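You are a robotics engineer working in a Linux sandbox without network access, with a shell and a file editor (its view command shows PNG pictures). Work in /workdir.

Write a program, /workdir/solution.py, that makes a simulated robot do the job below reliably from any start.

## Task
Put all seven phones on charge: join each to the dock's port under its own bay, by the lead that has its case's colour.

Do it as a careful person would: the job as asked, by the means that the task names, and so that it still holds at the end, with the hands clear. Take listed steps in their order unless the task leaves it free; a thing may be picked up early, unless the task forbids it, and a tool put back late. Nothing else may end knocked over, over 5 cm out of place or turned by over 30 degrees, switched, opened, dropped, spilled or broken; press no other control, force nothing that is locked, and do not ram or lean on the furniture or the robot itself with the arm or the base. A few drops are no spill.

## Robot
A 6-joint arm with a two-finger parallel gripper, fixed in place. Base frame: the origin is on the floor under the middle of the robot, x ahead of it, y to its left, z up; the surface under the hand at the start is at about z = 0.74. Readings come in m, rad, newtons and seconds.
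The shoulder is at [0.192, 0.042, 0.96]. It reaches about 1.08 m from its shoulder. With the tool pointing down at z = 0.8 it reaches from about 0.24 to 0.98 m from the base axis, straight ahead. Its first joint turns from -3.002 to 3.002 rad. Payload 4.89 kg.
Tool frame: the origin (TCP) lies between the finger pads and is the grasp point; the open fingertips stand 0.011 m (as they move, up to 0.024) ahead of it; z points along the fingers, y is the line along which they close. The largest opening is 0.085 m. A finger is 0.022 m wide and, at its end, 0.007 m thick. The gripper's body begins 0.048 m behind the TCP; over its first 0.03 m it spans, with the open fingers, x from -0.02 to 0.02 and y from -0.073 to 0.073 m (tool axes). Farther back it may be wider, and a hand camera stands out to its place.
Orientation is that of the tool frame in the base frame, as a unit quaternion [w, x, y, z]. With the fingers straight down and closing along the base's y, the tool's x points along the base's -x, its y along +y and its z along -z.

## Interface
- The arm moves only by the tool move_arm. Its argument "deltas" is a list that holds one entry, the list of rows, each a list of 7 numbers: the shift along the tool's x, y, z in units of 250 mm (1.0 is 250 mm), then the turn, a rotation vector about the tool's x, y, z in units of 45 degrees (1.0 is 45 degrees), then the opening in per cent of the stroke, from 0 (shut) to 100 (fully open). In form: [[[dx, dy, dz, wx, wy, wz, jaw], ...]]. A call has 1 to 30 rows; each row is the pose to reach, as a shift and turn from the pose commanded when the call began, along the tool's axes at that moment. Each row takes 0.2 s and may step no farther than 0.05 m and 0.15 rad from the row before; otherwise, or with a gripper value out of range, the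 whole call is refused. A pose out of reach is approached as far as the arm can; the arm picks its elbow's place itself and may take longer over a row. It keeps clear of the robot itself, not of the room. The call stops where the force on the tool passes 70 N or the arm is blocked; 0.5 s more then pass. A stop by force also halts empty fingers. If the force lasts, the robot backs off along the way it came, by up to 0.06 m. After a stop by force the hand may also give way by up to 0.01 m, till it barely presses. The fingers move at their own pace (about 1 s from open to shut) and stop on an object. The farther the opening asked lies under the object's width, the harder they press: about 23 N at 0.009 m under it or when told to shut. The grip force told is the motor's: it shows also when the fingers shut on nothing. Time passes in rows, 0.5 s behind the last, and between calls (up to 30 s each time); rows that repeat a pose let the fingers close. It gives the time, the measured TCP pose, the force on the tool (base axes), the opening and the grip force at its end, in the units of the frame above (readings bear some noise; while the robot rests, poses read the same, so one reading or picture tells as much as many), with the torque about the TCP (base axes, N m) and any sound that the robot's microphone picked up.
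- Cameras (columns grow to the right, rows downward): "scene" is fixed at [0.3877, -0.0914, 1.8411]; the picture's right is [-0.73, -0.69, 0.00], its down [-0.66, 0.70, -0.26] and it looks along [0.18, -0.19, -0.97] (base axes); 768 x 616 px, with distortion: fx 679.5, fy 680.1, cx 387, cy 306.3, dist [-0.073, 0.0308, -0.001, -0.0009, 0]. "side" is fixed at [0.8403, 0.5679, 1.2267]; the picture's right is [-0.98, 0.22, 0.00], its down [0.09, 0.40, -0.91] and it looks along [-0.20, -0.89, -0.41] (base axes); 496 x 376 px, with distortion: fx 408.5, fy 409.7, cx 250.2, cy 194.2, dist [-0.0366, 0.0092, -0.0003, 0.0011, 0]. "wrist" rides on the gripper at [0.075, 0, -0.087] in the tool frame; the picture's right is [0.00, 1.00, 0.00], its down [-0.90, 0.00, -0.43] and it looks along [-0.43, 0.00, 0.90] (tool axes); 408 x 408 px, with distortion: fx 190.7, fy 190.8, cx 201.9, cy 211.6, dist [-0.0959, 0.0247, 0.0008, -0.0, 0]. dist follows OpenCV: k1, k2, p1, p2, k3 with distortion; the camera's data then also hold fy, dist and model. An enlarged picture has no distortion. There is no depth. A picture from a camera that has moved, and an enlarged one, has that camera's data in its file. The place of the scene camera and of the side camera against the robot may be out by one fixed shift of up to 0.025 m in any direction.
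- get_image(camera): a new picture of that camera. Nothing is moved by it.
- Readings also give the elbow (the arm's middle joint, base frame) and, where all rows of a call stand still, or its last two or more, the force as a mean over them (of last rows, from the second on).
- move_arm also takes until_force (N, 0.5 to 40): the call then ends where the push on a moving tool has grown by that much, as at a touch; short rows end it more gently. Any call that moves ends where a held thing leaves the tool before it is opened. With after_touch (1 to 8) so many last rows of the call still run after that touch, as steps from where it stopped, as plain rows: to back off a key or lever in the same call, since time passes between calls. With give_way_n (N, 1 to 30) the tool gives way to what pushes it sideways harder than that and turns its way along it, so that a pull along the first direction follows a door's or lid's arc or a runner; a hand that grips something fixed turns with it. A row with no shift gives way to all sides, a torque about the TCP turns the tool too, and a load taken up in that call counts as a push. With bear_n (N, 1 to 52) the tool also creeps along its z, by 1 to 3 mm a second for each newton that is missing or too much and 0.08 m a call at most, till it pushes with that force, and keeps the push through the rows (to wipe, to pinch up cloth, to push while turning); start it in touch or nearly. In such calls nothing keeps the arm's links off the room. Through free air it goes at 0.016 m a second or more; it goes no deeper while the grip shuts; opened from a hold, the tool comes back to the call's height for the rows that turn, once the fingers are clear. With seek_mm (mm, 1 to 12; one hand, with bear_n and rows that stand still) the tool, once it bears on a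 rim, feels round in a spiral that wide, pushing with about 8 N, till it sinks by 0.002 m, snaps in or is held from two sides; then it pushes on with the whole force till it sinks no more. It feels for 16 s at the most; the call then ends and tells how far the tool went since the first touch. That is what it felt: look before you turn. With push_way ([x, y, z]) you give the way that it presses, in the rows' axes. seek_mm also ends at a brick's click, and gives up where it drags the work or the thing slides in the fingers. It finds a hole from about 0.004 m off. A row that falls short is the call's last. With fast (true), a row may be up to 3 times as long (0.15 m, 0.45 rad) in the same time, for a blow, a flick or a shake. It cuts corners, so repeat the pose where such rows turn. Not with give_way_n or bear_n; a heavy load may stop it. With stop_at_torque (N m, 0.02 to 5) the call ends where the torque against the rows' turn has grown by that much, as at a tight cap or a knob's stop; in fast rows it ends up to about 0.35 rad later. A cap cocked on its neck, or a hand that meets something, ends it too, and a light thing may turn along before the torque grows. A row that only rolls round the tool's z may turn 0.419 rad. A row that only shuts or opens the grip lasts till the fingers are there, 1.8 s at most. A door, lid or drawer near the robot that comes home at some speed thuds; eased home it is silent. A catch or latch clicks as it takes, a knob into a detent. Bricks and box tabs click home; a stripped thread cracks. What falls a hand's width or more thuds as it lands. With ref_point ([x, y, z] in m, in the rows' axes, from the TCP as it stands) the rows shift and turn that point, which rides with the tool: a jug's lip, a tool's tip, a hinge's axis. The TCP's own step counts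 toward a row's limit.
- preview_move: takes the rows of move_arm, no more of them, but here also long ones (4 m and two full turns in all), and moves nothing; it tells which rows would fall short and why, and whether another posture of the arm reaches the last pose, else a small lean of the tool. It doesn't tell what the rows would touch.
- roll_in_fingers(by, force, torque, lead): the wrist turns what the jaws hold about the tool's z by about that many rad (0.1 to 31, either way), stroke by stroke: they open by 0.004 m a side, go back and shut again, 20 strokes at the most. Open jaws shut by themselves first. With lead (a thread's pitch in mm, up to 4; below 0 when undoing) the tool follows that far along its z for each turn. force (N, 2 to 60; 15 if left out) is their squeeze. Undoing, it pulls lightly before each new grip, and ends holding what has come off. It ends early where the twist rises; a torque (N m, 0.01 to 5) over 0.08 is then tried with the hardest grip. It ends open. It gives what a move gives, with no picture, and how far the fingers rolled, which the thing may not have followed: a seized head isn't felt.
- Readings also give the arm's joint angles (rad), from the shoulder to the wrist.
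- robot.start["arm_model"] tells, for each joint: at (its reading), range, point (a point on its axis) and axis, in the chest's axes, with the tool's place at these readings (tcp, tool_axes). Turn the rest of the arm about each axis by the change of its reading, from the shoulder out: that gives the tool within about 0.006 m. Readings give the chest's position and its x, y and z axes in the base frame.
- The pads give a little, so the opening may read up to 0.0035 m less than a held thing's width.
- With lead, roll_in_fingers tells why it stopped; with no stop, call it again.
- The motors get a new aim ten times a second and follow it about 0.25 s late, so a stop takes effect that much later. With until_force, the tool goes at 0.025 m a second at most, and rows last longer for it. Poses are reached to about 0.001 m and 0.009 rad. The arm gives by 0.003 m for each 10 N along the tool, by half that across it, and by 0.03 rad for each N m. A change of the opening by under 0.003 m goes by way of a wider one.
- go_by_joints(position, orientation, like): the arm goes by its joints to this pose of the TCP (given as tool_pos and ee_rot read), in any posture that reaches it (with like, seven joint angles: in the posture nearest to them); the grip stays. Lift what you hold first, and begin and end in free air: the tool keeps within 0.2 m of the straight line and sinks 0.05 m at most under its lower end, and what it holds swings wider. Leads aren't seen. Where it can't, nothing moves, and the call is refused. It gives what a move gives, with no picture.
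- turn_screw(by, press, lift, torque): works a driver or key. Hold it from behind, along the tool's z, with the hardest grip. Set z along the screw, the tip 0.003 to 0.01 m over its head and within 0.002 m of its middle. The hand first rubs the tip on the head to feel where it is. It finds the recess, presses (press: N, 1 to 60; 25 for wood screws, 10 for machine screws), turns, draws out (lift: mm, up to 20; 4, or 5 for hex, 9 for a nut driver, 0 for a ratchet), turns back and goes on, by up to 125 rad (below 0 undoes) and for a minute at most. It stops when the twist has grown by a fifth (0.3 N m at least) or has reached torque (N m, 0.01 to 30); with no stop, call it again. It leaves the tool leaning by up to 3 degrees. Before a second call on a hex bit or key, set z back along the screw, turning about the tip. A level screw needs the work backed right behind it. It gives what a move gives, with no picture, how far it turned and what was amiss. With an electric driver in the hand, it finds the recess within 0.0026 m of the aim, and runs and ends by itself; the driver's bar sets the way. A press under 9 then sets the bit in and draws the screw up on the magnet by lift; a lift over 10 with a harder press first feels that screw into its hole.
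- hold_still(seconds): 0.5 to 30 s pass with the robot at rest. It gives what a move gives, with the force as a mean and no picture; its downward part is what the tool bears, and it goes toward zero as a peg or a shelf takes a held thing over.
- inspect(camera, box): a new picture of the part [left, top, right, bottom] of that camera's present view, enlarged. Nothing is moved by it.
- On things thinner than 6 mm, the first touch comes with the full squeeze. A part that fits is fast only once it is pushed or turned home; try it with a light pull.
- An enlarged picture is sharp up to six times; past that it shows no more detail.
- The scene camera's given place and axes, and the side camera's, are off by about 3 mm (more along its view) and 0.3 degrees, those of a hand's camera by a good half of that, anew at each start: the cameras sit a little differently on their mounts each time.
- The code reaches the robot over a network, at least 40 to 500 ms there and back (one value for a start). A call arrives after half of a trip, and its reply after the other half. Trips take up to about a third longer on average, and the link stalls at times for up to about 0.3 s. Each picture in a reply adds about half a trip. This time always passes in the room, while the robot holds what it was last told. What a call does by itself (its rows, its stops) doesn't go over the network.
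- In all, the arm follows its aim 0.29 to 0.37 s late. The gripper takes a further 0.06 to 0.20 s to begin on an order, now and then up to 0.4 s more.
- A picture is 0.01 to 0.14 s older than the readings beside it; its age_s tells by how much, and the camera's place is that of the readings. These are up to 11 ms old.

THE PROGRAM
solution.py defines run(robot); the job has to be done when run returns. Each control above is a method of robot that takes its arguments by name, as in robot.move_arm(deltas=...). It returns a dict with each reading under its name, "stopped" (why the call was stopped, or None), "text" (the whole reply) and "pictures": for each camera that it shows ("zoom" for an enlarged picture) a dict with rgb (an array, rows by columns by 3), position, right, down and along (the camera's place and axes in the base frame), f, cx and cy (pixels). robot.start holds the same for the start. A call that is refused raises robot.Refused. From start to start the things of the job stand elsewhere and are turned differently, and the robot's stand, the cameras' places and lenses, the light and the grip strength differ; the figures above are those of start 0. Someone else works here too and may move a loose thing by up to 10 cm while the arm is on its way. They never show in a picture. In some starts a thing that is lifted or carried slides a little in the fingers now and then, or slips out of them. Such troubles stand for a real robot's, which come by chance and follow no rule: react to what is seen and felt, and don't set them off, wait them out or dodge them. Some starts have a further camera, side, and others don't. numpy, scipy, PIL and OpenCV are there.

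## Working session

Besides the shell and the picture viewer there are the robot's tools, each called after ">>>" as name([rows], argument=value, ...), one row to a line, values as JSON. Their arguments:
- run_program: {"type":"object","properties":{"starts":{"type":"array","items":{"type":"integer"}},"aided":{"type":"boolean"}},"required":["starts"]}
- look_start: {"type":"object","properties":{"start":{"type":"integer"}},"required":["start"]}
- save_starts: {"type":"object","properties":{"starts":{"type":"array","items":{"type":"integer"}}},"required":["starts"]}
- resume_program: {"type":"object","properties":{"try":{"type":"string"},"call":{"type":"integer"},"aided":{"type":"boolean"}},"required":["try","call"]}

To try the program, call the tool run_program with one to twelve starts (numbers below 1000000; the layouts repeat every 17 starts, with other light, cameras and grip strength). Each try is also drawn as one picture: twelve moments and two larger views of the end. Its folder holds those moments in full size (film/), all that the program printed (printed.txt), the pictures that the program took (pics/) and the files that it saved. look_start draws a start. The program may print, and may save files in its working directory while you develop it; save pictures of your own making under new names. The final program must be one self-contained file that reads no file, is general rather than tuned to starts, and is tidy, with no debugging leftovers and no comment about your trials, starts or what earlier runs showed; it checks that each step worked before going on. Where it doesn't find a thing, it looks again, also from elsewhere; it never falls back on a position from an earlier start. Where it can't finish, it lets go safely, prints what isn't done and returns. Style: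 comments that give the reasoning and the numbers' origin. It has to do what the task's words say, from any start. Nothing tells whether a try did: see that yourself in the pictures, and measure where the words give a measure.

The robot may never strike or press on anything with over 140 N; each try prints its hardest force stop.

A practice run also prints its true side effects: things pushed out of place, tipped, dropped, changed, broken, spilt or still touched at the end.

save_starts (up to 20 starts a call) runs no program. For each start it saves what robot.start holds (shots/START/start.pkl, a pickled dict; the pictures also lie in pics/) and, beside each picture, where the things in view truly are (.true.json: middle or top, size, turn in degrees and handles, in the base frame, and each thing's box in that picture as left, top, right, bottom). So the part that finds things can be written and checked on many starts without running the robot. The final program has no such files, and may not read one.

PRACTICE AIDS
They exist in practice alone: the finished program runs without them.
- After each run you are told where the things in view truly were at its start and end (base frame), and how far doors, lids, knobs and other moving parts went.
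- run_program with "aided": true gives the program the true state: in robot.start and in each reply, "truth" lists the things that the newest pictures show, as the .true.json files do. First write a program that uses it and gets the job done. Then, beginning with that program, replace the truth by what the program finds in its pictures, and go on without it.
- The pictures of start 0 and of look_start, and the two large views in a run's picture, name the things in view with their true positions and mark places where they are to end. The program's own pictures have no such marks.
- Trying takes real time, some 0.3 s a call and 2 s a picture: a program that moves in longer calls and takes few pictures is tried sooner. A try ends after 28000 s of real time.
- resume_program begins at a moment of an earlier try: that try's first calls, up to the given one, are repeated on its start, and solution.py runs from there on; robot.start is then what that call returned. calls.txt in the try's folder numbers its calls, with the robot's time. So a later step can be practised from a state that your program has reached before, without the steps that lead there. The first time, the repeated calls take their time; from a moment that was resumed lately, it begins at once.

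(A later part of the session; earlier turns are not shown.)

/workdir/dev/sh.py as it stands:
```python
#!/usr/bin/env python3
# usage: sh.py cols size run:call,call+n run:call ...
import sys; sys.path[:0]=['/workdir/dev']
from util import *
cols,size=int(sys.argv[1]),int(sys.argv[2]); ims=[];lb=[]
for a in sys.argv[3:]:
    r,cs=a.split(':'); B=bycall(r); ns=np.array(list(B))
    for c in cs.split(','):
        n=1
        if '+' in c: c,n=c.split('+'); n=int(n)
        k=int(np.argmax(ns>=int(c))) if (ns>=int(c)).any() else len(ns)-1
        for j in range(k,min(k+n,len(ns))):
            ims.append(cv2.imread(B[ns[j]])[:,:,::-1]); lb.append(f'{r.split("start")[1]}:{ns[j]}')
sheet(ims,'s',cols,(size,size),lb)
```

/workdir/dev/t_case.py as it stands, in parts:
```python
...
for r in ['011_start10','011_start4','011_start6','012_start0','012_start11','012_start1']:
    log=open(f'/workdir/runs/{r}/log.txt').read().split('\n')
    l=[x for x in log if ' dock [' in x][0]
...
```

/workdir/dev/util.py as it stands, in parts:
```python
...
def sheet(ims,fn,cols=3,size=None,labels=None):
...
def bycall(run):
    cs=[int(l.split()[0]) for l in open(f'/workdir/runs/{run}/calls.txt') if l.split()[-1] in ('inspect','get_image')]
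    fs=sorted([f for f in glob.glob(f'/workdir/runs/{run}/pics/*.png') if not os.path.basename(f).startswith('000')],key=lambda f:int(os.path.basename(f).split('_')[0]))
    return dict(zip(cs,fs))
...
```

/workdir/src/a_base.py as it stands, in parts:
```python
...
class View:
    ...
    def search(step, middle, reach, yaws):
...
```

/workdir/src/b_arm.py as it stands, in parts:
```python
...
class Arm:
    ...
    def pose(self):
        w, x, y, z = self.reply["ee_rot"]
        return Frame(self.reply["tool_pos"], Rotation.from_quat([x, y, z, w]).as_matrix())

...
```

```bash
cd /workdir; cat > dev/lg.py <<'E'
#!/usr/bin/env python3
# condensed log: lg.py run [from to]
import sys,re
r=sys.argv[1]; a,b=(int(sys.argv[2]),int(sys.argv[3])) if len(sys.argv)>2 else (0,10**6)
out=''
for l in open(f'/workdir/runs/{r}/log.txt'):
    m=re.match(r'\[(\d+)\]',l)
    if m and not a<=int(m.group(1))<=b: continue
    l=l.rstrip().replace('np.float64','').replace('array','')
    l=re.sub(r'; the commanded pose[^|\[]*','',l).replace('stopped in row ','r')
    l=re.sub(r'-?\d+\.\d{5,}',lambda m:'%.2f'%float(m.group()),l)
    l=re.sub(r'\[[-\d. ]+\]',lambda m:m.group() if re.fullmatch(r'\[\d+\]',m.group()) else '['+' '.join(('%.1f'%float(x)).rstrip('0').rstrip('.') if abs(float(x))<20 else '%.0f'%float(x) for x in m.group()[1:-1].split())+']',l)
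    l=re.sub(r'\s+',' ',l)
    if re.search('PLUG|RELAY|FINAL',l): out+='\n'
    else: l=re.sub(r'^\[\d+\] ','',l)
    out+=l.replace('seat ','s').replace('wide','W').replace('small','S')+'|'
print(out)
E
python3 dev/lg.py 014_start0
```

```text
release 12|dock 0.73 [664 -312 740] -45.0|dock 0.73 [665 -312 740] -45.0|table 740.43 0.035 edge -0.29|fit 20 20 0.2 [0.3 0.3 1.3 0.8 -0.2 -0.2] [0.1 0 -0.1]|dock [667 -313 740] -45.00|
[26] RELAY 1 for 0 from [-284 330] to 360 under [] 385 False|cable 24 0.8 [-0.1 0.8]|down [-0.7 0.8 0.1]|pinch 0.0029|laid [-105 -8 0] [-142 58 14] 385 [-38 58]|
[38] RELAY 2 for 0 from [-217 237] to -420 under [] 385 False|cable 0 0.82 [-1.2 0]|down [-0.3 -0.7 0.2]|pinch 0.0032|laid [-54 -28 5] [-60 39 0] 385 [-33 39]|
[53] RELAY 0 for 0 from [-205 190] to 246 under [] 381 False|cable 0 0.82 [-0.3 0.2]|down [0.4 -0.6 -0]|pinch 0.0033|laid [-93 -30 5] [-94 35 0] 377 [-35 35]|
[65] PLUG 0 W [-93 216]|plug 0.92 [(0.75)] [-93 215] 4 0.0|down [-0.6 0.3 0.5]|grip 0.0161 5|push [9.4 0.5 -0.8] [-10.2 -0.9 -0.6] snap 0.0161|s0 W 0.92 [1.4 0.4]|s0 S -0.43 [-12 -2]|
[76] PLUG 0 S [-94 281]|plug 0.91 [(0.76)] [-62 304] 20 0.0|down [-0 0.3 0.5]|grip 0.0126 5|push [8.3 0.4 -0.7] [-7.1 -2.2 0.4] snap 0.0126|s0 W 0.92 [1.2 0.8]|s0 S 0.92 [1.4 0.4]|
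[87] RELAY 1 for 1 from [-277 332] to 158 under [] 385 False|cable 0 0.8 [-0.7 -0.4]|down [-0.3 -0.9 0.3]|pinch 0.0031|laid [-90 -29 0] [-100 29 -8] 385 [-30 40]|
[101] PLUG 1 W [-90 129]|plug 0.92 [(0.75)] [-90 130] 2 0.0|down [-0.5 -0.1 0.5]|grip 0.0161 5|push [9.3 0.4 -0.9] [-9.8 -0 -0.8] snap 0.0161|s1 W 0.92 [1.2 0.4]|s1 S -0.43 [-12 -2]|
[112] PLUG 1 S [-100 187]|plug 0.91 [(0.75)] [-78 205] 14 0.0|down [0.5 0.8 0.2]|grip 0.0122 5|push [8.5 0.3 -0.5] [-9.5 -1.3 1.7] snap 0.0122|s1 W 0.92 [1.4 0.4]|s1 S 0.91 [1.8 0]|
[123] RELAY 4 for 2 from [-282 -43] to -520 under [] 385 False|cable 0 0.83 [0.4 0.2]|down [0.3 0.1 0.2]|pinch 0.0023|laid [-62 -40 -1] [-56 36 1] 385 [-40 40]|
[138] RELAY 2 for 2 from [-220 -425] to 70 under [] 385 True|cable 0 0.81 [-1.2 -0.1]|down [-1.1 1 -0]|pinch 0.003|laid [-96 -44 -5] [-89 27 -7] 385 [-47 36]|
[153] PLUG 2 W [-96 26]|plug 0.92 [(0.75)] [-97 28] 0 0.0|down [-0.6 -0.9 0.4]|grip 0.016 5|push [9.6 -0.3 -0.9] [-11 2.5 0.8] snap 0.016|s2 W 0.92 [1.4 0.4]|s2 S -0.43 [-12 -2]|
[164] PLUG 2 S [-89 97]|plug 0.91 [(0.75)] [-61 118] 10 0.0|down [-0.3 0.1 0.3]|grip 0.0127 5|push [8.3 -0 -0.8] [-10.5 1.2 1] snap 0.0127|s2 W 0.92 [1.4 0.4]|s2 S 0.91 [1.8 0]|
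[175] RELAY 3 for 3 from [-264 -50] to -18 under [] 381 False|cable 0 0.67 [-1.2 0.2]|down [0.1 -0.8 0.1]|pinch 0.0031|laid [-94 -34 4] [-94 37 0] 377 [-36 37]|
[187] PLUG 3 W [-94 -52]|plug 0.87 [(0.76)] [-94 -53] 0 0.0|down [-0.4 0.5 0.6]|grip 0.0159 5|push [9.2 -0.1 -0.8] [-10.2 2 1.7] snap 0.0159|s3 W 0.9 [1.4 0.4]|s3 S -0.43 [-12 -2]|
[198] PLUG 3 S [-94 19]|plug 0.87 [(0.69)] [-65 40] 19 0.06|plug 0.54 [(0.45)] [-79 38] -175 0.072|
[200] UNPLUG 3 W|down [0.1 0 2.8]|grip 0.0159 5|> None | pop | [-0.2 0.9 -0.5] []|s3 W -0.42 [3 1.2]|s3 S -0.43 [-12 -2]|
[217] RELAY 3 for 3 from [-234 2.9] to -18 under [] 381 False|cable 0 0.66 [-1.2 0.3]|down [-0.1 -0.4 0.1]|pinch 0.0031|laid [-93 -29 4] [-90 33 -4] 381 [-33 35]|
[229] PLUG 3 W [-93 -47]|plug 0.87 [(0.76)] [-93 -48] 3 0.0|down [-0.3 -0 0.7]|grip 0.0161 5|push [9.1 0.1 -0.6] [-10.5 0.1 -1.7] snap 0.0161|s3 W 0.9 [1.6 0.4]|s3 S -0.43 [-12 -2]|
[240] PLUG 3 S [-90 15.2]|plug 0.88 [(0.7)] [-61 37] 17 0.0|down [0.6 0.9 0.4]|grip 0.0124 5|push [7.9 0.5 -0.4] [-7 -0.9 -2] snap 0.0124|s3 W 0.89 [1.4 0.4]|s3 S 0.88 [1 0.4]|
[251] RELAY 4 for 4 from [-222 -519] to -106 under [] 381 True|cable 0 0.82 [-1.2 0.1]|down [0.3 0.6 0.2]|pinch 0.0033|laid [-92 -32 0] [-91 35 0] 381 [-33 35]|
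[265] PLUG 4 W [-92 -138]|plug 0.91 [(0.76)] [-93 -136] 4 0.0|down [0.2 0.2 0.6]|grip 0.0163 5|push [9.4 0.2 -0.8] [-12.9 -0.3 1.5] snap 0.0163|s4 W 0.91 [1.4 0.4]|s4 S -0.43 [-12 -2]|
[276] PLUG 4 S [-91 -71]|plug 0.9 [(0.75)] [-62 -51] 15 0.0|down [-0.5 0.1 0.3]|grip 0.0124 5|push [7.9 0.3 -0.7] [-9.2 -0.7 -1.7] snap 0.0124|s4 W 0.91 [1.4 0.4]|s4 S 0.91 [1.8 0.4]|
[287] RELAY 5 for 5 from [-243 -276] to -194 under [] 381 True|cable 3 0.82 [-1.1 0.4]|down [0.2 -0.4 0.2]|pinch 0.0028|laid [-82 -28 0] [-95 49 6] 381 [-31 50]|
[299] RELAY 5 for 5 from [-248 -204] to -194 under [] 381 True|cable 0 0.8 [-1.6 -0.2]|down [-0.9 0.2 0.1]|pinch 0.0032|laid [-95 -33 11] [-93 31 -1] 381 [-40 32]|
[311] RELAY 6 for 5 from [-151 -382] to -310 under [] 381 False|cable 0 0.77 [-0.4 -3.2]|down [0.3 -0.1 -0]|pinch 0.0033|laid [-88 -31 0] [-91 40 -3] 385 [-32 41]|
[323] PLUG 5 W [-92 -248]|plug 0.92 [(0.75)] [-93 -249] 5 0.302|plug 0.54 [(0.54)] [-106 -248] 166 0.213|
[333] RELAY 5 for 5 from [-252 -212] to -194 under [] 381 True|cable 0 0.81 [-2 0]|down [-0.3 1 0.3]|pinch 0.003|laid [-90 -39 -5] [-93 33 -1] 381 [-42 35]|
[345] PLUG 5 W [-90 -233]|plug 0.92 [(0.75)] [-92 -231] 1 0.0|down [-1.2 0.8 0.6]|grip 0.0159 5|push [9.1 0 -0.1] [-12.4 -0.2 0.6] snap 0.0159|s5 W 0.92 [1.4 0.4]|s5 S -0.43 [-12 -2]|
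[356] PLUG 5 S [-93 -161]|plug 0.9 [(0.75)] [-64 -141] 16 0.0|down [-0.1 -0.7 0.4]|grip 0.0123 5|push [8.1 0.2 -0.5] [-8.6 -0.8 1.5] snap 0.0123|s5 W 0.91 [1.2 0.4]|s5 S 0.91 [1.8 0.4]|
[367] PLUG 6 W [-86 -337]|plug 0.92 [(0.74)] [-88 -339] 4 0.0|down [1.1 0 0.6]|grip 0.016 5|push [8.9 -0.1 -0.5] [-11.3 0.7 -0.4] snap 0.016|s6 W 0.92 [1.2 0.4]|s6 S -0.43 [-8 -2]|
[378] PLUG 6 S [-92 -270]|plug 0.57 [(0.49)] [-67 -245] -159 0.012|
[380] UNPLUG 6 W|down [-0.9 0.1 2.3]|grip 0.0159 5|> None | pop | [0.3 0.3 -0.5] []|s6 W -0.42 [3 1.2]|s6 S -0.43 [-10.2 -2]|
[397] RELAY 6 for 6 from [-230 -250] to -282 under [] 385 False|cable 0 0.81 [-1 0.6]|down [-0.7 -0.5 -0]|pinch 0.0026|laid [-88 -27 8] [-93 35 -1] 385 [-33 37]|
[409] PLUG 6 W [-88 -309]|plug 0.92 [(0.74)] [-90 -311] 3 0.0|down [-0.7 0.4 0.5]|grip 0.0158 5|push [9.2 0.2 -0.7] [-14.1 1.7 -1] snap 0.0158|s6 W 0.92 [1.2 0]|s6 S -0.43 [-12 -2]|
[420] PLUG 6 S [-93 -247]|plug 0.89 [(0.75)] [-64 -228] 14 0.0|down [-0.9 -0.7 0.1]|grip 0.0122 5|push [8.2 -0.7 -0.8] [-8 1.1 0] snap 0.0122|s6 W 0.92 [1.6 0.4]|s6 S 0.92 [1.6 -0.8]|
[431] FINAL|s6 W 0.92 [1 0.4]|s6 S 0.92 [1.2 -0.8]|s5 W 0.91 [1 0]|s5 S 0.91 [1.8 0]|s4 W 0.91 [1.4 0.4]|s4 S 0.91 [1.8 0]|s3 W 0.89 [1.4 0.4]|s3 S 0.89 [1.4 0.4]|s2 W 0.92 [1.2 0.4]|s2 S 0.91 [1.6 0]|s1 W 0.92 [1.4 0.8]|s1 S 0.92 [1.8 0]|s0 W 0.92 [1.4 0.4]|s0 S 0.91 [1.6 0.4]|
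```

View /workdir/runs/014_start0/film.png

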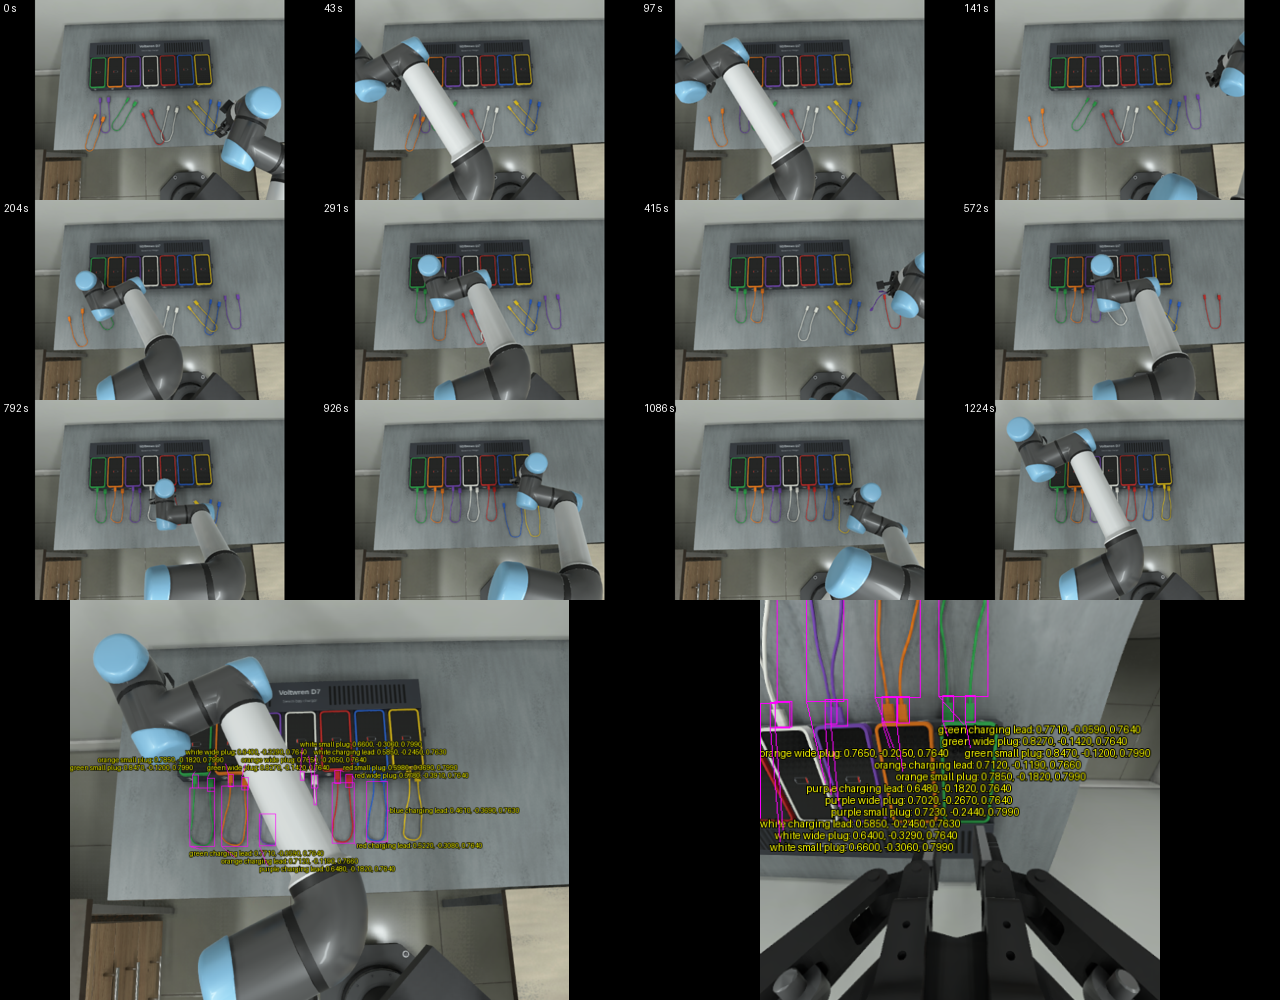

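```bash
cd /workdir && sed -i 's/^    out+=l.replace/    if l.startswith("down") and abs(float(l.strip("]").split()[-1]))<1.5: continue\n    if l.startswith("seat") and " -0." in l.split("[")[0]: continue\n    if l.startswith("seat"): l=re.sub(r" \\S+\\]","]",l)\n    if l.startswith("push") and "snap" in l: l="snap"\n    out+=l.replace/' dev/lg.py && python3 dev/lg.py 014_start1 | cut -c1-260 | head -64
```

```text
release 0|dock 0.75 [557 -349 740] -45.0|dock 0.73 [556 -347 740] -45.0|table 740.23 0.04 edge -0.29|fit 20 20 0.18 [1.4 -0 1.6 -1 0.9 0] [0.2 0 -0.1]|dock [560 -348 740] -44.99|
[26] RELAY 1 for 0 from [-270 224] to 360 under [] 381 False|cable 0 0.82 [-1.1 -0.5]|pinch 0.0028|laid [-84 -37 -3] [-86 39 -1] 385 [-38 42]|
[38] RELAY 2 for 0 from [-151 225] to -420 under [] 189 True|cable -12 0.88 [1.1 1.7]|pinch 0.002|laid [-264 -56 -51] [-127 35 -20] 381 [-65 102]|
[54] RELAY 0 for 0 from [-250 93] to 246 under [] 381 False|cable 0 0.79 [-0.8 -0]|pinch 0.0027|laid [-92 -32 6] [-92 30 -7] 377 [-36 36]|
[68] PLUG 0 W [-92 214]|plug 0.92 [(0.75)] [-90 213] 3 0.0|grip 0.0161 5|snap|s0 W 0.91 [1.4]|
[79] PLUG 0 S [-92 276]|plug 0.87 [(0.74)] [-58 298] 14 0.0|grip 0.0124 5|snap|s0 W 0.91 [1]|s0 S 0.91 [1.6]|
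[90] RELAY 1 for 1 from [-248 358] to 158 under [] 385 False|cable 0 0.81 [-0.8 -0]|pinch 0.0032|laid [-93 -37 9] [-88 33 -6] 385 [-43 39]|
[104] PLUG 1 W [-93 121]|plug 0.92 [(0.74)] [-93 120] 5 0.0|grip 0.0158 5|snap|s1 W 0.92 [0.8]|
[115] PLUG 1 S [-88 191]|plug 0.91 [(0.76)] [-63 209] 10 0.0|grip 0.0125 5|snap|s1 W 0.92 [1.2]|s1 S 0.91 [1.6]|
[126] RELAY 4 for 2 from [-222 -39] to -550 under [] 381 True|cable 0 0.8 [-0.8 -0.2]|pinch 0.0028|laid [-49 -30 1] [-50 36 -1] 385 [-33 37]|
[141] RELAY 2 for 2 from [-290 -321] to 70 under [] 381 True|> out of reach | | [-0.4 -0.7 0.3] ["out of reach, approached as far as the arm can: row 22 (row 22: the arm would meet the robot's body; short by 0.017 m and 0.105 rad)"]|> by joints|cable 0 -0.3 [-
[157] RELAY 2 for 2 from [-307 -340] to 70 under [] 385 True|> out of reach | | [0.8 -0.1 0.7] ["out of reach, approached as far as the arm can: row 19 (row 19: the arm would meet the robot's body; short by 0.006 m and 0.017 rad)"]|> out of reach | | [-0.4 0.7
[170] RELAY 2 for 2 from [-306 -360] to 70 under [] 385 True|cable -48 0.75 [-1.6 -0.2]|> out of reach | | [-0.8 -0.9 0.2] ["out of reach, approached as far as the arm can: row 2 (row 2: the arm would meet the robot's body; short by 0.011 m and 0.0 rad)"]|> ou
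[185] RELAY 2 for 2 from [-289 -320] to 70 under [] 381 True|> out of reach | | [-0.3 0.9 0.4] ["out of reach, approached as far as the arm can: row 23 (row 23: the arm would meet the robot's body; short by 0.033 m and 0.122 rad)"]|> out of reach | | [0.2 -0.2
[201] RELAY 2 for 2 from [-306 -381] to 70 under [] 385 True|cable -69 0.74 [-1.6 0.2]|> out of reach | | [-0.9 -1.3 0] ["out of reach, approached as far as the arm can: row 2 (row 2: the arm would meet the robot's body; short by 0.026 m and 0.0 rad)"]|> out o
[216] RELAY 3 for 3 from [-259 -134] to -18 under [] 381 True|cable 0 0.65 [-0.8 -0.2]|pinch 0.0026|laid [-90 -29 9] [-89 37 -3] 381 [-37 39]|
[228] PLUG 3 W [-90 -47]|plug 0.87 [(0.76)] [-89 -49] 6 0.0|grip 0.0161 5|snap|s3 W 0.9 [1.4]|
[239] PLUG 3 S [-89 19.2]|plug 0.88 [(0.69)] [-63 40] 18 0.0|grip 0.0125 5|snap|s3 W 0.88 [1]|s3 S 0.88 [1.4]|
[250] RELAY 6 for 4 from [-260 -207] to -650 under [] 385 True|cable 0 0.74 [-0.4 -0]|pinch 0.0026|laid [-50 -28 6] [-53 39 -2] 385 [-35 41]|
[264] RELAY 4 for 4 from [-212 -551] to -106 under [] 385 True|cable 0 0.83 [-0.4 -0]|pinch 0.0028|laid [-89 -26 10] [-92 41 0] 385 [-34 41]|
[278] PLUG 4 W [-89 -132]|plug 0.92 [(0.75)] [-90 -134] 7 0.0|grip 0.016 5|snap|s4 W 0.91 [1.2]|
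[289] PLUG 4 S [-92 -65]|plug 0.91 [(0.75)] [-66 -45] 19 0.105|plug 0.56 [(0.48)] [-80 -48] -175 0.13|
[291] UNPLUG 4 W|down [-0.4 -0.9 2.1]|grip 0.016 5|> None | pop | [0 -1.1 0.1] []|
[308] RELAY 4 for 4 from [-236 -84] to -106 under [] 385 False|cable 0 0.83 [-0.4 0.1]|pinch 0.003|laid [-87 -27 3] [-89 45 -2] 385 [-32 46]|
[320] PLUG 4 W [-87 -133]|plug 0.92 [(0.75)] [-87 -130] 8 0.0|grip 0.0161 5|snap|s4 W 0.91 [1.2]|
[331] PLUG 4 S [-89 -61]|plug 0.91 [(0.74)] [-68 -44] 19 0.133|plug 0.56 [(0.48)] [-81 -51] -147 0.082|
[333] UNPLUG 4 W|down [0.2 -0.5 1.8]|grip 0.016 5|> None | pop | [-0.1 0 0.5] []|
[350] RELAY 4 for 4 from [-236 -87] to -106 under [] 381 False|cable 0 0.82 [-0.8 0.2]|pinch 0.0026|laid [-88 -36 8] [-87 31 -5] 385 [-40 36]|
[362] PLUG 4 W [-88 -142]|plug 0.91 [(0.74)] [-89 -144] 3 0.0|grip 0.0159 5|snap|s4 W 0.91 [1.2]|
[373] PLUG 4 S [-87 -75]|plug 0.91 [(0.76)] [-57 -56] 9 0.0|plug 0.56 [(0.48)] [-71 -60] -157 0.008|
[375] UNPLUG 4 W|grip 0.0163 5|> None | pop | [-0.7 0.8 -1.1] []|
[392] RELAY 4 for 4 from [-230 -78] to -106 under [] 385 False|cable 0 0.83 [-0.4 0.2]|pinch 0.0028|laid [-89 -40 -3] [-90 46 -1] 385 [-42 46]|
[404] PLUG 4 W [-89 -146]|plug 0.92 [(0.75)] [-89 -143] 3 0.0|grip 0.016 5|snap|s4 W 0.91 [1.2]|
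[415] PLUG 4 S [-90 -60]|plug 0.91 [(0.74)] [-69 -44] 18 0.137|plug 0.57 [(0.48)] [-83 -47] -175 0.162|
[417] RELAY 5 for 5 from [-261 -294] to -194 under [] 385 True|cable 0 0.81 [-1.2 0.2]|pinch 0.0028|laid [-84 -30 -1] [-88 26 -5] 385 [-34 35]|
[429] PLUG 5 W [-84 -224]|plug 0.92 [(0.75)] [-86 -222] 3 0.0|grip 0.0155 5|snap|s5 W 0.91 [1]|
[440] PLUG 5 S [-88 -168]|plug 0.9 [(0.76)] [-52 -147] 12 0.0|plug 0.57 [(0.49)] [-65 -152] -153 0.01|
[442] UNPLUG 5 W|down [0.1 -0.1 2.7]|grip 0.0162 5|> None | pop | [-0.2 -0.1 0.2] []|
[459] RELAY 5 for 5 from [-225 -175] to -194 under [] 381 True|cable 0 0.84 [-1 0.6]|pinch 0.0028|laid [-86 -33 7] [-84 27 -5] 385 [-38 35]|
[471] PLUG 5 W [-86 -227]|plug 0.92 [(0.74)] [-88 -228] 4 0.0|grip 0.0158 5|snap|s5 W 0.92 [1]|
[482] PLUG 5 S [-84 -167]|plug 0.91 [(0.76)] [-55 -150] 8 0.0|plug 0.56 [(0.49)] [-69 -154] -157 0.008|
[484] UNPLUG 5 W|down [-0.8 -0.8 2.7]|grip 0.0159 5|> None | pop | [-0.6 0.8 -0.3] []|
[501] RELAY 5 for 5 from [-228 -174] to -194 under [] 381 True|cable 0 0.84 [-0.7 0.4]|pinch 0.0027|laid [-84 -26 4] [-83 26 -4] 385 [-33 33]|
[513] PLUG 5 W [-84 -220]|plug 0.92 [(0.75)] [-86 -218] 8 0.0|grip 0.0161 5|snap|s5 W 0.91 [1.2]|
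[524] PLUG 5 S [-83 -168]|plug 0.91 [(0.76)] [-50 -152] 7 0.0|grip 0.0123 5|snap|s5 W 0.91 [1]|s5 S 0.91 [1.6]|
[535] RELAY 2 for 6 from [-269 -316] to 360 under [] 385 False|cable 21 0.83 [-0.2 -0.8]|pinch 0.0026|laid [-127 -15 50] [-130 66 19] 385 [-65 71]|
[551] RELAY 6 for 6 from [-214 -653] to -282 under [] 385 True|cable 0 0.83 [-0 -0]|pinch 0.003|laid [-91 -31 10] [-91 40 -0] 385 [-38 42]|
[565] PLUG 6 W [-91 -313]|plug 0.91 [(0.75)] [-91 -314] 6 0.0|grip 0.0157 5|snap|s6 W 0.91 [1.2]|
[576] PLUG 6 S [-91 -242]|plug 0.91 [(0.74)] [-69 -226] 14 0.008|grip 0.0125 5|snap|s6 W 0.91 [1.2]|s6 S 0.91 [1.4]|
[587] FINAL|s6 W 0.91 [1.2]|s6 S 0.91 [1.4]|s5 W 0.91 [1]|s5 S 0.91 [1.6]|s4 W 0.92 [1]|s3 W 0.89 [1.4]|s3 S 0.88 [1.8]|s1 W 0.92 [1]|s1 S 0.91 [1.4]|s0 W 0.92 [1]|s0 S 0.91 [1.6]|
[609] RELAY 2 for 2 from [-272 338] to 70 under [] 385 False|cable 0 0.83 [-0.8 -0.1]|pinch 0.0026|laid [-112 -25 36] [-98 44 0] 381 [-60 44]|
[623] RELAY 2 for 2 from [-253 69] to 70 under [] 381 False|cable 0 0.82 [-0.8 0]|pinch 0.0028|laid [-112 -30 34] [-93 39 0] 381 [-64 39]|
[635] RELAY 2 for 2 from [-251 68] to 70 under [] 381 False|cable 0 0.83 [-0.8 0.1]|pinch 0.0033|laid [-113 -34 32] [-89 39 -3] 385 [-67 41]|
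[647] RELAY 2 for 2 from [-249 70] to 70 under [] 385 False|cable 0 0.83 [-0.8 0.1]|pinch 0.0032|laid [-119 -34 36] [-96 40 0] 381 [-67 40]|
[659] RELAY 2 for 2 from [-254 68] to 70 under [] 381 False|cable 0 0.84 [-0.8 0.1]|pinch 0.0035|laid [-114 -35 31] [-89 26 -8] 385 [-67 37]|
[671] UNPLUG 4 W|down [-0.6 0.8 1.5]|grip 0.016 5|> None | pop | [0.5 0.8 -0.1] []|
[688] RELAY 4 for 4 from [-235 -84] to -106 under [] 381 False|cable 0 0.83 [-0.4 0.1]|pinch 0.0028|laid [-86 -36 0] [-88 41 0] 381 [-37 41]|
[700] PLUG 4 W [-86 -142]|plug 0.92 [(0.75)] [-85 -140] 4 0.0|grip 0.0161 5|snap|s4 W 0.91 [1]|
[711] PLUG 4 S [-88 -65]|plug 0.91 [(0.75)] [-63 -51] 13 0.0|grip 0.0126 5|snap|s4 W 0.91 [1.2]|s4 S 0.91 [1.4]|
[722] FINAL|s6 W 0.91 [1.4]|s6 S 0.91 [1.6]|s5 W 0.91 [0.8]|s5 S 0.91 [1.2]|s4 W 0.91 [1]|s4 S 0.91 [1.2]|s3 W 0.88 [1.4]|s3 S 0.88 [1.6]|s1 W 0.92 [1.2]|s1 S 0.91 [1.8]|s0 W 0.92 [1.2]|s0 S 0.91 [1.8]|
[744] RELAY 2 for 2 from [-251 69] to 70 under [] 385 False|cable 0 0.83 [-0.8 0.1]|pinch 0.0029|laid [-113 -34 29] [-93 40 1] 385 [-66 41]|
[756] RELAY 2 for 2 from [-253 70] to 70 under [] 385 False|cable 0 0.83 [-0.4 0]|pinch 0.0027|laid [-114 -33 30] [-92 44 2] 385 [-65 45]|
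[768] RELAY 2 for 2 from [-252 72] to 70 under [] 385 False|cable 0 0.84 [-0.8 0.1]|pinch 0.0029|laid [-118 -30 42] [-95 41 0] 385 [-67 41]|
[780] RELAY 2 for 2 from [-254 67] to 70 under [] 385 False|cable 0 0.83 [-0.4 0]|pinch 0.0029|laid [-117 -32 37] [-94 40 0] 381 [-66 40]|
```

```bash
cd /workdir && python3 dev/lg.py 014_start9 | cut -c1-230 | head -36;  python3 dev/lg.py 014_start4 | cut -c1-230 | grep -v 'snap' 
```

```text
release 0|dock 0.76 [454 -594 740] -45.0|dock 0.73 [453 -592 740] -45.5|table 740.43 0.04 edge -0.29|fit 20 20 0.2 [-0.7 0.7 -2.3 -0.3 1 -3] [-0.1 -0.1 0]|dock [455 -596 740] -44.97|
[26] RELAY 2 for 0 from [-216 164] to -180 under [] 389 True|cable 0 0.82 [-0.8 -0]|pinch 0.0029|laid [-106 -37 17] [-85 44 7] 385 [-53 47]|
[40] RELAY 0 for 0 from [-295 48] to 246 under [] 377 True|cable 0 0.81 [-2.4 -0.5]|pinch 0.0029|laid [-84 -27 12] [-88 38 0] 381 [-37 38]|
[54] PLUG 0 W [-84 219]|plug 0.92 [(0.74)] [-86 216] 6 0.0|grip 0.016 5|snap|s0 W 0.92 [1]|
[65] PLUG 0 S [-88 284]|plug 0.91 [(0.76)] [-60 302] 17 0.0|grip 0.0125 5|snap|s0 W 0.92 [1.4]|s0 S 0.91 [2]|
[76] RELAY 1 for 1 from [-130 420] to 158 under [] 369 False|cable 0 0.83 [-0.4 0]|pinch 0.0026|laid [-85 -46 -5] [-75 29 -6] 385 [-49 38]|
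[90] PLUG 1 W [-85 112]|plug 0.92 [(0.74)] [-86 114] 1 0.0|grip 0.0161 5|snap|s1 W 0.92 [1]|
[101] PLUG 1 S [-75 187]|plug 0.91 [(0.77)] [-52 198] 1 0.0|grip 0.0128 5|snap|s1 W 0.92 [1]|s1 S 0.92 [1.4]|
[112] RELAY 4 for 2 from [-284 -47] to 360 under [] 381 True|cable 0 0.81 [-1.1 -0.4]|pinch 0.0029|laid [-86 -42 0] [-88 52 7] 381 [-42 53]|
[126] RELAY 2 for 2 from [-253 -177] to 70 under [] 385 True|cable 0 0.85 [-0.8 0.2]|pinch 0.0028|laid [-90 -42 4] [-88 43 1] 389 [-48 47]|
[140] PLUG 2 W [-90 28]|plug 0.92 [(0.74)] [-93 29] 8 0.0|grip 0.016 5|snap|s2 W 0.92 [1.2]|
[151] PLUG 2 S [-88 113]|plug 0.91 [(0.74)] [-70 131] 18 0.16|plug 0.56 [(0.48)] [-83 125] -147 0.095|
[153] UNPLUG 2 W|down [-0.5 -0.4 1.5]|grip 0.0161 5|> None | pop | [-0.2 0 -0.2] []|
[170] RELAY 2 for 2 from [-239 89] to 70 under [] 385 True|cable 0 0.85 [-0.4 0.1]|pinch 0.0026|laid [-91 -43 3] [-90 42 2] 385 [-49 42]|
[182] PLUG 2 W [-91 27]|plug 0.92 [(0.75)] [-92 29] 8 0.0|grip 0.016 5|snap|s2 W 0.91 [1]|
[193] PLUG 2 S [-90 112]|plug 0.91 [(0.75)] [-69 129] 15 0.117|plug 0.57 [(0.49)] [-83 127] -179 0.137|
[195] UNPLUG 2 W|down [0.4 -0.3 2.3]|grip 0.0163 5|> None | pop | [0.2 0.1 -0.4] []|
[212] RELAY 2 for 2 from [-238 91] to 70 under [] 385 True|cable 0 0.85 [-0.4 0.1]|pinch 0.0023|laid [-91 -40 12] [-89 42 0] 385 [-50 42]|
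[224] PLUG 2 W [-91 30]|plug 0.92 [(0.74)] [-92 28] 8 0.0|grip 0.0161 5|snap|s2 W 0.92 [1.4]|
[235] PLUG 2 S [-89 112]|plug 0.91 [(0.75)] [-69 129] 16 0.122|plug 0.57 [(0.48)] [-84 127] -178 0.135|
[237] UNPLUG 2 W|down [0.9 -0.1 2.2]|grip 0.0164 5|> None | pop | [-0.5 -0.4 0.6] []|
[254] RELAY 2 for 2 from [-239 87] to 70 under [] 385 True|cable 0 0.84 [-0.8 0.2]|pinch 0.0022|laid [-97 -50 0] [-87 43 1] 385 [-51 46]|
[266] PLUG 2 W [-97 20]|plug 0.92 [(0.75)] [-96 22] 4 0.0|grip 0.0161 5|snap|s2 W 0.92 [1.4]|
[277] PLUG 2 S [-87 113]|plug 0.91 [(0.75)] [-69 129] 14 0.13|plug 0.56 [(0.48)] [-84 127] -180 0.14|
[279] RELAY 3 for 3 from [-161 -63] to -18 under [] 181 True|cable -15 0.63 [1.9 4.4]|down [0.1 0.1 -3.2]|
[293] RELAY 3 for 3 from [-142 -71] to -18 under [] 185 True|cable -39 0.72 [0.7 1.5]|pinch 0.002|laid [-262 -30 -59] [-138 33 -43] 385 [-39 138]|
[306] RELAY 3 for 3 from [-277 116] to -18 under [] 385 False|cable 0 0.54 [-0.2 0.4]|pinch 0.0029|laid [-116 -37 36] [-88 43 2] 381 [-65 43]|
[318] RELAY 3 for 3 from [-252 -14.9] to -18 under [] 381 True|cable 0 0.63 [-0.8 0.2]|pinch 0.0028|laid [-111 -33 35] [-89 40 0] 377 [-62 40]|
[330] RELAY 3 for 3 from [-249 -18.4] to -18 under [] 377 True|cable 0 0.64 [-1.2 0.2]|pinch 0.0026|laid [-110 -32 35] [-87 40 0] 377 [-61 40]|
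[342] RELAY 3 for 4 from [-247 -16.8] to -220 under [] 377 True|cable 0 0.67 [-0.4 0.1]|pinch 0.0027|laid [-114 -40 30] [-88 48 1] 377 [-65 48]|
[356] RELAY 3 for 4 from [-249 -216] to -220 under [] 377 True|cable 0 0.67 [-0 0]|pinch 0.0025|laid [-114 -40 29] [-88 52 7] 381 [-66 55]|
[368] RELAY 3 for 4 from [-251 -217] to -220 under [] 381 True|cable 0 0.71 [-0.4 0.1]|pinch 0.0023|laid [-114 -39 29] [-89 51 2] 381 [-64 51]|
[380] RELAY 6 for 4 from [-201 -206] to -350 under [3] 385 True|cable -33 0.83 [-0.3 -0.7]|pinch 0.0029|laid [-164 -82 -23] [-91 -13 -11] 385 [-87 37]|
[395] RELAY 3 for 4 from [-256 -205] to -220 under [] 377 True|cable 0 0.64 [-0.8 0.1]|pinch 0.003|laid [-107 -34 36] [-85 47 5] 381 [-63 50]|
[407] RELAY 3 for 4 from [-247 -220] to -220 under [] 381 True|cable 0 0.65 [-0.8 0.1]|pinch 0.0029|laid [-107 -39 27] [-87 48 3] 381 [-65 48]|
[419] RELAY 4 for 4 from [-246 361] to -106 under [] 381 False|cable 0 0.78 [-1.2 -0]|pinch 0.0028|laid [-85 -27 10] [-86 39 -2] 385 [-34 40]|
release 12|dock 0.78 [665 -382 740] -45.0|dock 0.72 [662 -382 740] -44.5|table 740.33 0.04 edge -0.29|fit 20 20 0.1 [0.2 -0.8 -0.5 -1.4 0.6 3] [0.1 0.1 -0.1]|dock [667 -383 740] -44.96|
[26] RELAY 1 for 0 from [-210 204] to 360 under [] 385 False|cable 0 0.82 [-0.3 -0.2]|pinch 0.0029|laid [-94 -39 0] [-94 38 1] 385 [-39 39]|
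[38] RELAY 2 for 0 from [-194 78] to -460 under [] 385 False|cable 27 0.85 [-0.4 0]|pinch 0.0022|laid [-69 -10 5] [-126 73 24] 389 [-45 79]|
[53] RELAY 0 for 0 from [-217 81] to 246 under [] 381 False|cable 0 0.8 [-1.2 -0.1]|pinch 0.0028|laid [-96 -29 9] [-95 37 3] 381 [-35 40]|
[78] PLUG 0 S [-95 283]|plug 0.91 [(0.76)] [-70 305] 21 0.09|plug 0.57 [(0.49)] [-82 298] -145 0.09|
[80] UNPLUG 0 W|down [0.6 0.1 1.7]|grip 0.0159 5|> None | pop | [0.1 -0.4 -0.2] []|
[97] RELAY 0 for 0 from [-236 263] to 246 under [] 377 False|cable 0 0.81 [-0.4 0.1]|pinch 0.0029|laid [-93 -25 1] [-92 28 -1] 377 [-30 29]|
[131] RELAY 1 for 1 from [-256 360] to 158 under [] 385 False|cable 0 0.81 [-1.2 0]|pinch 0.0026|laid [-92 -37 -5] [-93 31 -3] 385 [-40 37]|
[167] RELAY 4 for 2 from [-284 -21] to -570 under [] 381 True|cable 0 0.85 [-0.8 -0.2]|pinch 0.0027|laid [-56 -33 6] [-58 39 0] 385 [-36 39]|
[182] RELAY 2 for 2 from [-242 -498] to 70 under [] 385 True|cable 0 0.85 [-0 -0]|pinch 0.0027|laid [-93 -44 -9] [-103 33 -5] 385 [-47 43]|
[219] RELAY 3 for 3 from [-244 -128] to -18 under [] 381 True|cable 0 0.68 [-0.4 -0.1]|pinch 0.0029|laid [-93 -30 7] [-95 39 2] 381 [-36 39]|
[242] PLUG 3 S [-95 21]|plug 0.88 [(0.69)] [-68 44] 23 0.155|plug 0.53 [(0.45)] [-80 37] -143 0.092|
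[244] UNPLUG 3 W|grip 0.0161 5|> None | pop | [0.1 -0.6 -0.4] []|
[261] RELAY 3 for 3 from [-235 0.8] to -18 under [] 381 False|cable 0 0.67 [-0.4 0.1]|pinch 0.0027|laid [-94 -30 7] [-92 28 0] 381 [-33 29]|
[284] PLUG 3 S [-92 9.8]|plug 0.88 [(0.71)] [-56 31] 15 0.0|plug 0.55 [(0.46)] [-70 29] -178 0.003|
[286] UNPLUG 3 W|down [0.6 -0.4 1.9]|grip 0.0161 5|> None | pop | [-0.1 -1.1 -0.1] []|
[303] RELAY 3 for 3 from [-230 9.9] to -18 under [] 381 False|cable 0 0.69 [-0.4 0.1]|pinch 0.0029|laid [-96 -29 5] [-92 38 2] 381 [-33 40]|
[337] RELAY 4 for 4 from [-219 -572] to -106 under [] 385 True|cable 0 0.84 [-0.4 -0]|pinch 0.0028|laid [-96 -27 0] [-88 12 -0] 381 [-27 21]|
[362] PLUG 4 S [-88 -94]|
[364] UNPLUG 4 W|down [-0.5 -0.1 1.8]|grip 0.016 5|> None | pop | [0.1 -0.7 0.3] []|s4 S 0.17 [-12]|
[381] RELAY 4 for 4 from [-223 -62] to -106 under [] 381 False|cable 0 0.83 [-0.7 0.4]|pinch 0.0027|laid [-90 -29 5] [-91 35 -2] 385 [-31 38]|
[415] RELAY 6 for 5 from [-297 -227] to -460 under [] 385 True|cable 0 0.81 [-1.2 -0.1]|pinch 0.0032|laid [-55 -20 6] [-57 37 -1] 385 [-28 38]|
[429] RELAY 5 for 5 from [-179 -349] to -194 under [] 385 True|cable 0 0.84 [-0 0]|pinch 0.0026|laid [-93 -29 7] [-93 30 -3] 385 [-34 33]|
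[465] RELAY 6 for 6 from [-220 -463] to -282 under [] 385 True|cable 0 0.84 [-0.4 -0]|pinch 0.0029|laid [-96 -31 8] [-99 42 0] 385 [-37 42]|
[490] PLUG 6 S [-99 -240]|plug 0.9 [(0.73)] [-74 -219] 21 0.178|plug 0.56 [(0.48)] [-86 -226] -145 0.128|
[492] UNPLUG 6 W|down [0.4 -1.1 2.5]|grip 0.0161 5|> None | pop | [-0.1 -0.7 0.7] []|
[509] RELAY 6 for 6 from [-242 -269] to -282 under [] 385 True|cable 0 0.84 [-0 0]|pinch 0.0027|laid [-98 -42 0] [-94 33 -2] 385 [-42 38]|
[543] FINAL|s6 W 0.91 [1]|s6 S 0.92 [1.2]|s5 W 0.91 [1]|s5 S 0.92 [1.4]|s4 W 0.91 [1]|s4 S 0.91 [1.2]|s3 W 0.89 [1.2]|s3 S 0.9 [1.6]|s2 W 0.91 [0.2]|s2 S 0.91 [1.6]|s1 W 0.92 [1]|s1 S 0.92 [1.4]|s0 W 0.92 [1]|s0 S 0.91 [1.4]|
```

```bash
cd /workdir && cat > dev/mp.py <<'E'
#!/usr/bin/env python3
# mp.py cols run:call[:y0:y1] ...  newest map at or before that call
import sys,glob,cv2,numpy as np; sys.path[:0]=['/workdir/dev']
from util import sheet
ims=[];lb=[]
for a in sys.argv[2:]:
    r,cs,*ys=a.split(':'); fs={int(f[-8:-4].strip('_')):f for f in glob.glob(f'/workdir/runs/{r}/map_*.png')}
    for c in cs.split(','):
        k=max(n for n in fs if n<=int(c)); im=cv2.imread(fs[k])[60:,:,::-1]
        if ys: im=im[:,480-int(ys[1]):480-int(ys[0])]
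        ims.append(im); lb.append(f'{r[4:]}:{k}')
sheet(ims,'s',int(sys.argv[1]),None,lb)
E
python3 dev/mp.py 3 014_start1:26,38:-100:450 014_start1:54:-600:-50 014_start9:279,293,306:-350:200
```

```text
(no output)
```

View /workdir/v/s.png

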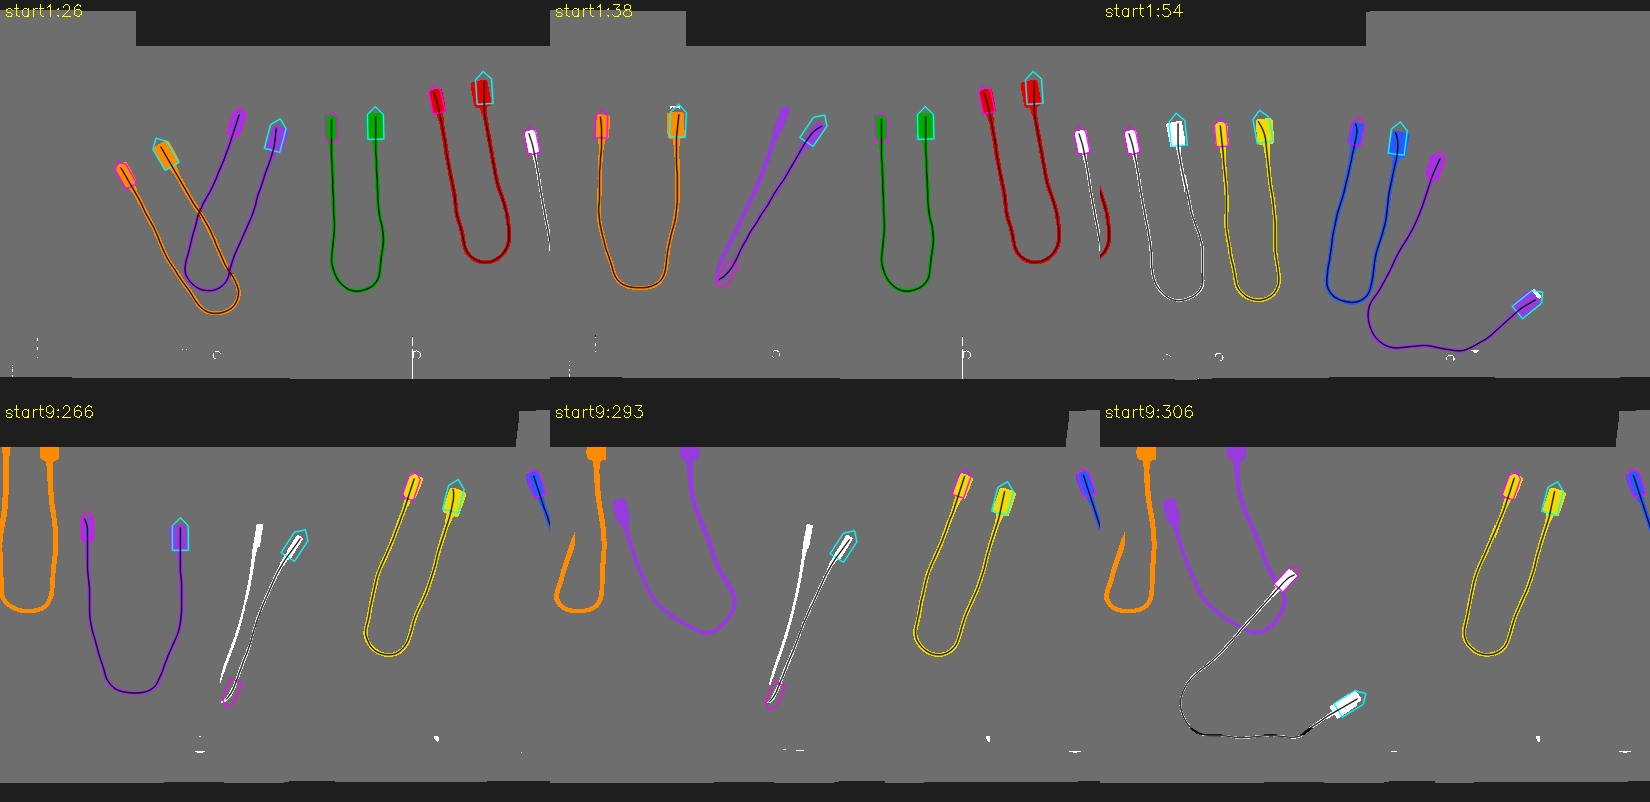

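```bash
cd /workdir && python3 - <<'E'
import sys; sys.path[:0]=['dev']
from util import *
for r in ['014_start1','014_start9']: print(list(bycall(r))[:45])
E
python3 dev/sh.py 3 600 014_start1:20,26+2 014_start9:24,113,124
```

```text
[2, 4, 6, 10, 12, 14, 16, 18, 20, 22, 24, 26, 28, 38, 40, 52, 54, 56, 66, 68, 70, 79, 81, 90, 92, 102, 104, 106, 115, 117, 126, 128, 139, 141, 150, 152, 154, 156, 162, 164, 166, 168, 170, 176, 178]
[2, 4, 6, 10, 12, 14, 16, 18, 20, 22, 24, 26, 28, 38, 40, 42, 52, 54, 56, 65, 67, 76, 78, 88, 90, 92, 101, 103, 112, 114, 124, 126, 128, 138, 140, 142, 151, 153, 162, 164, 166, 168, 170, 172, 182]
```

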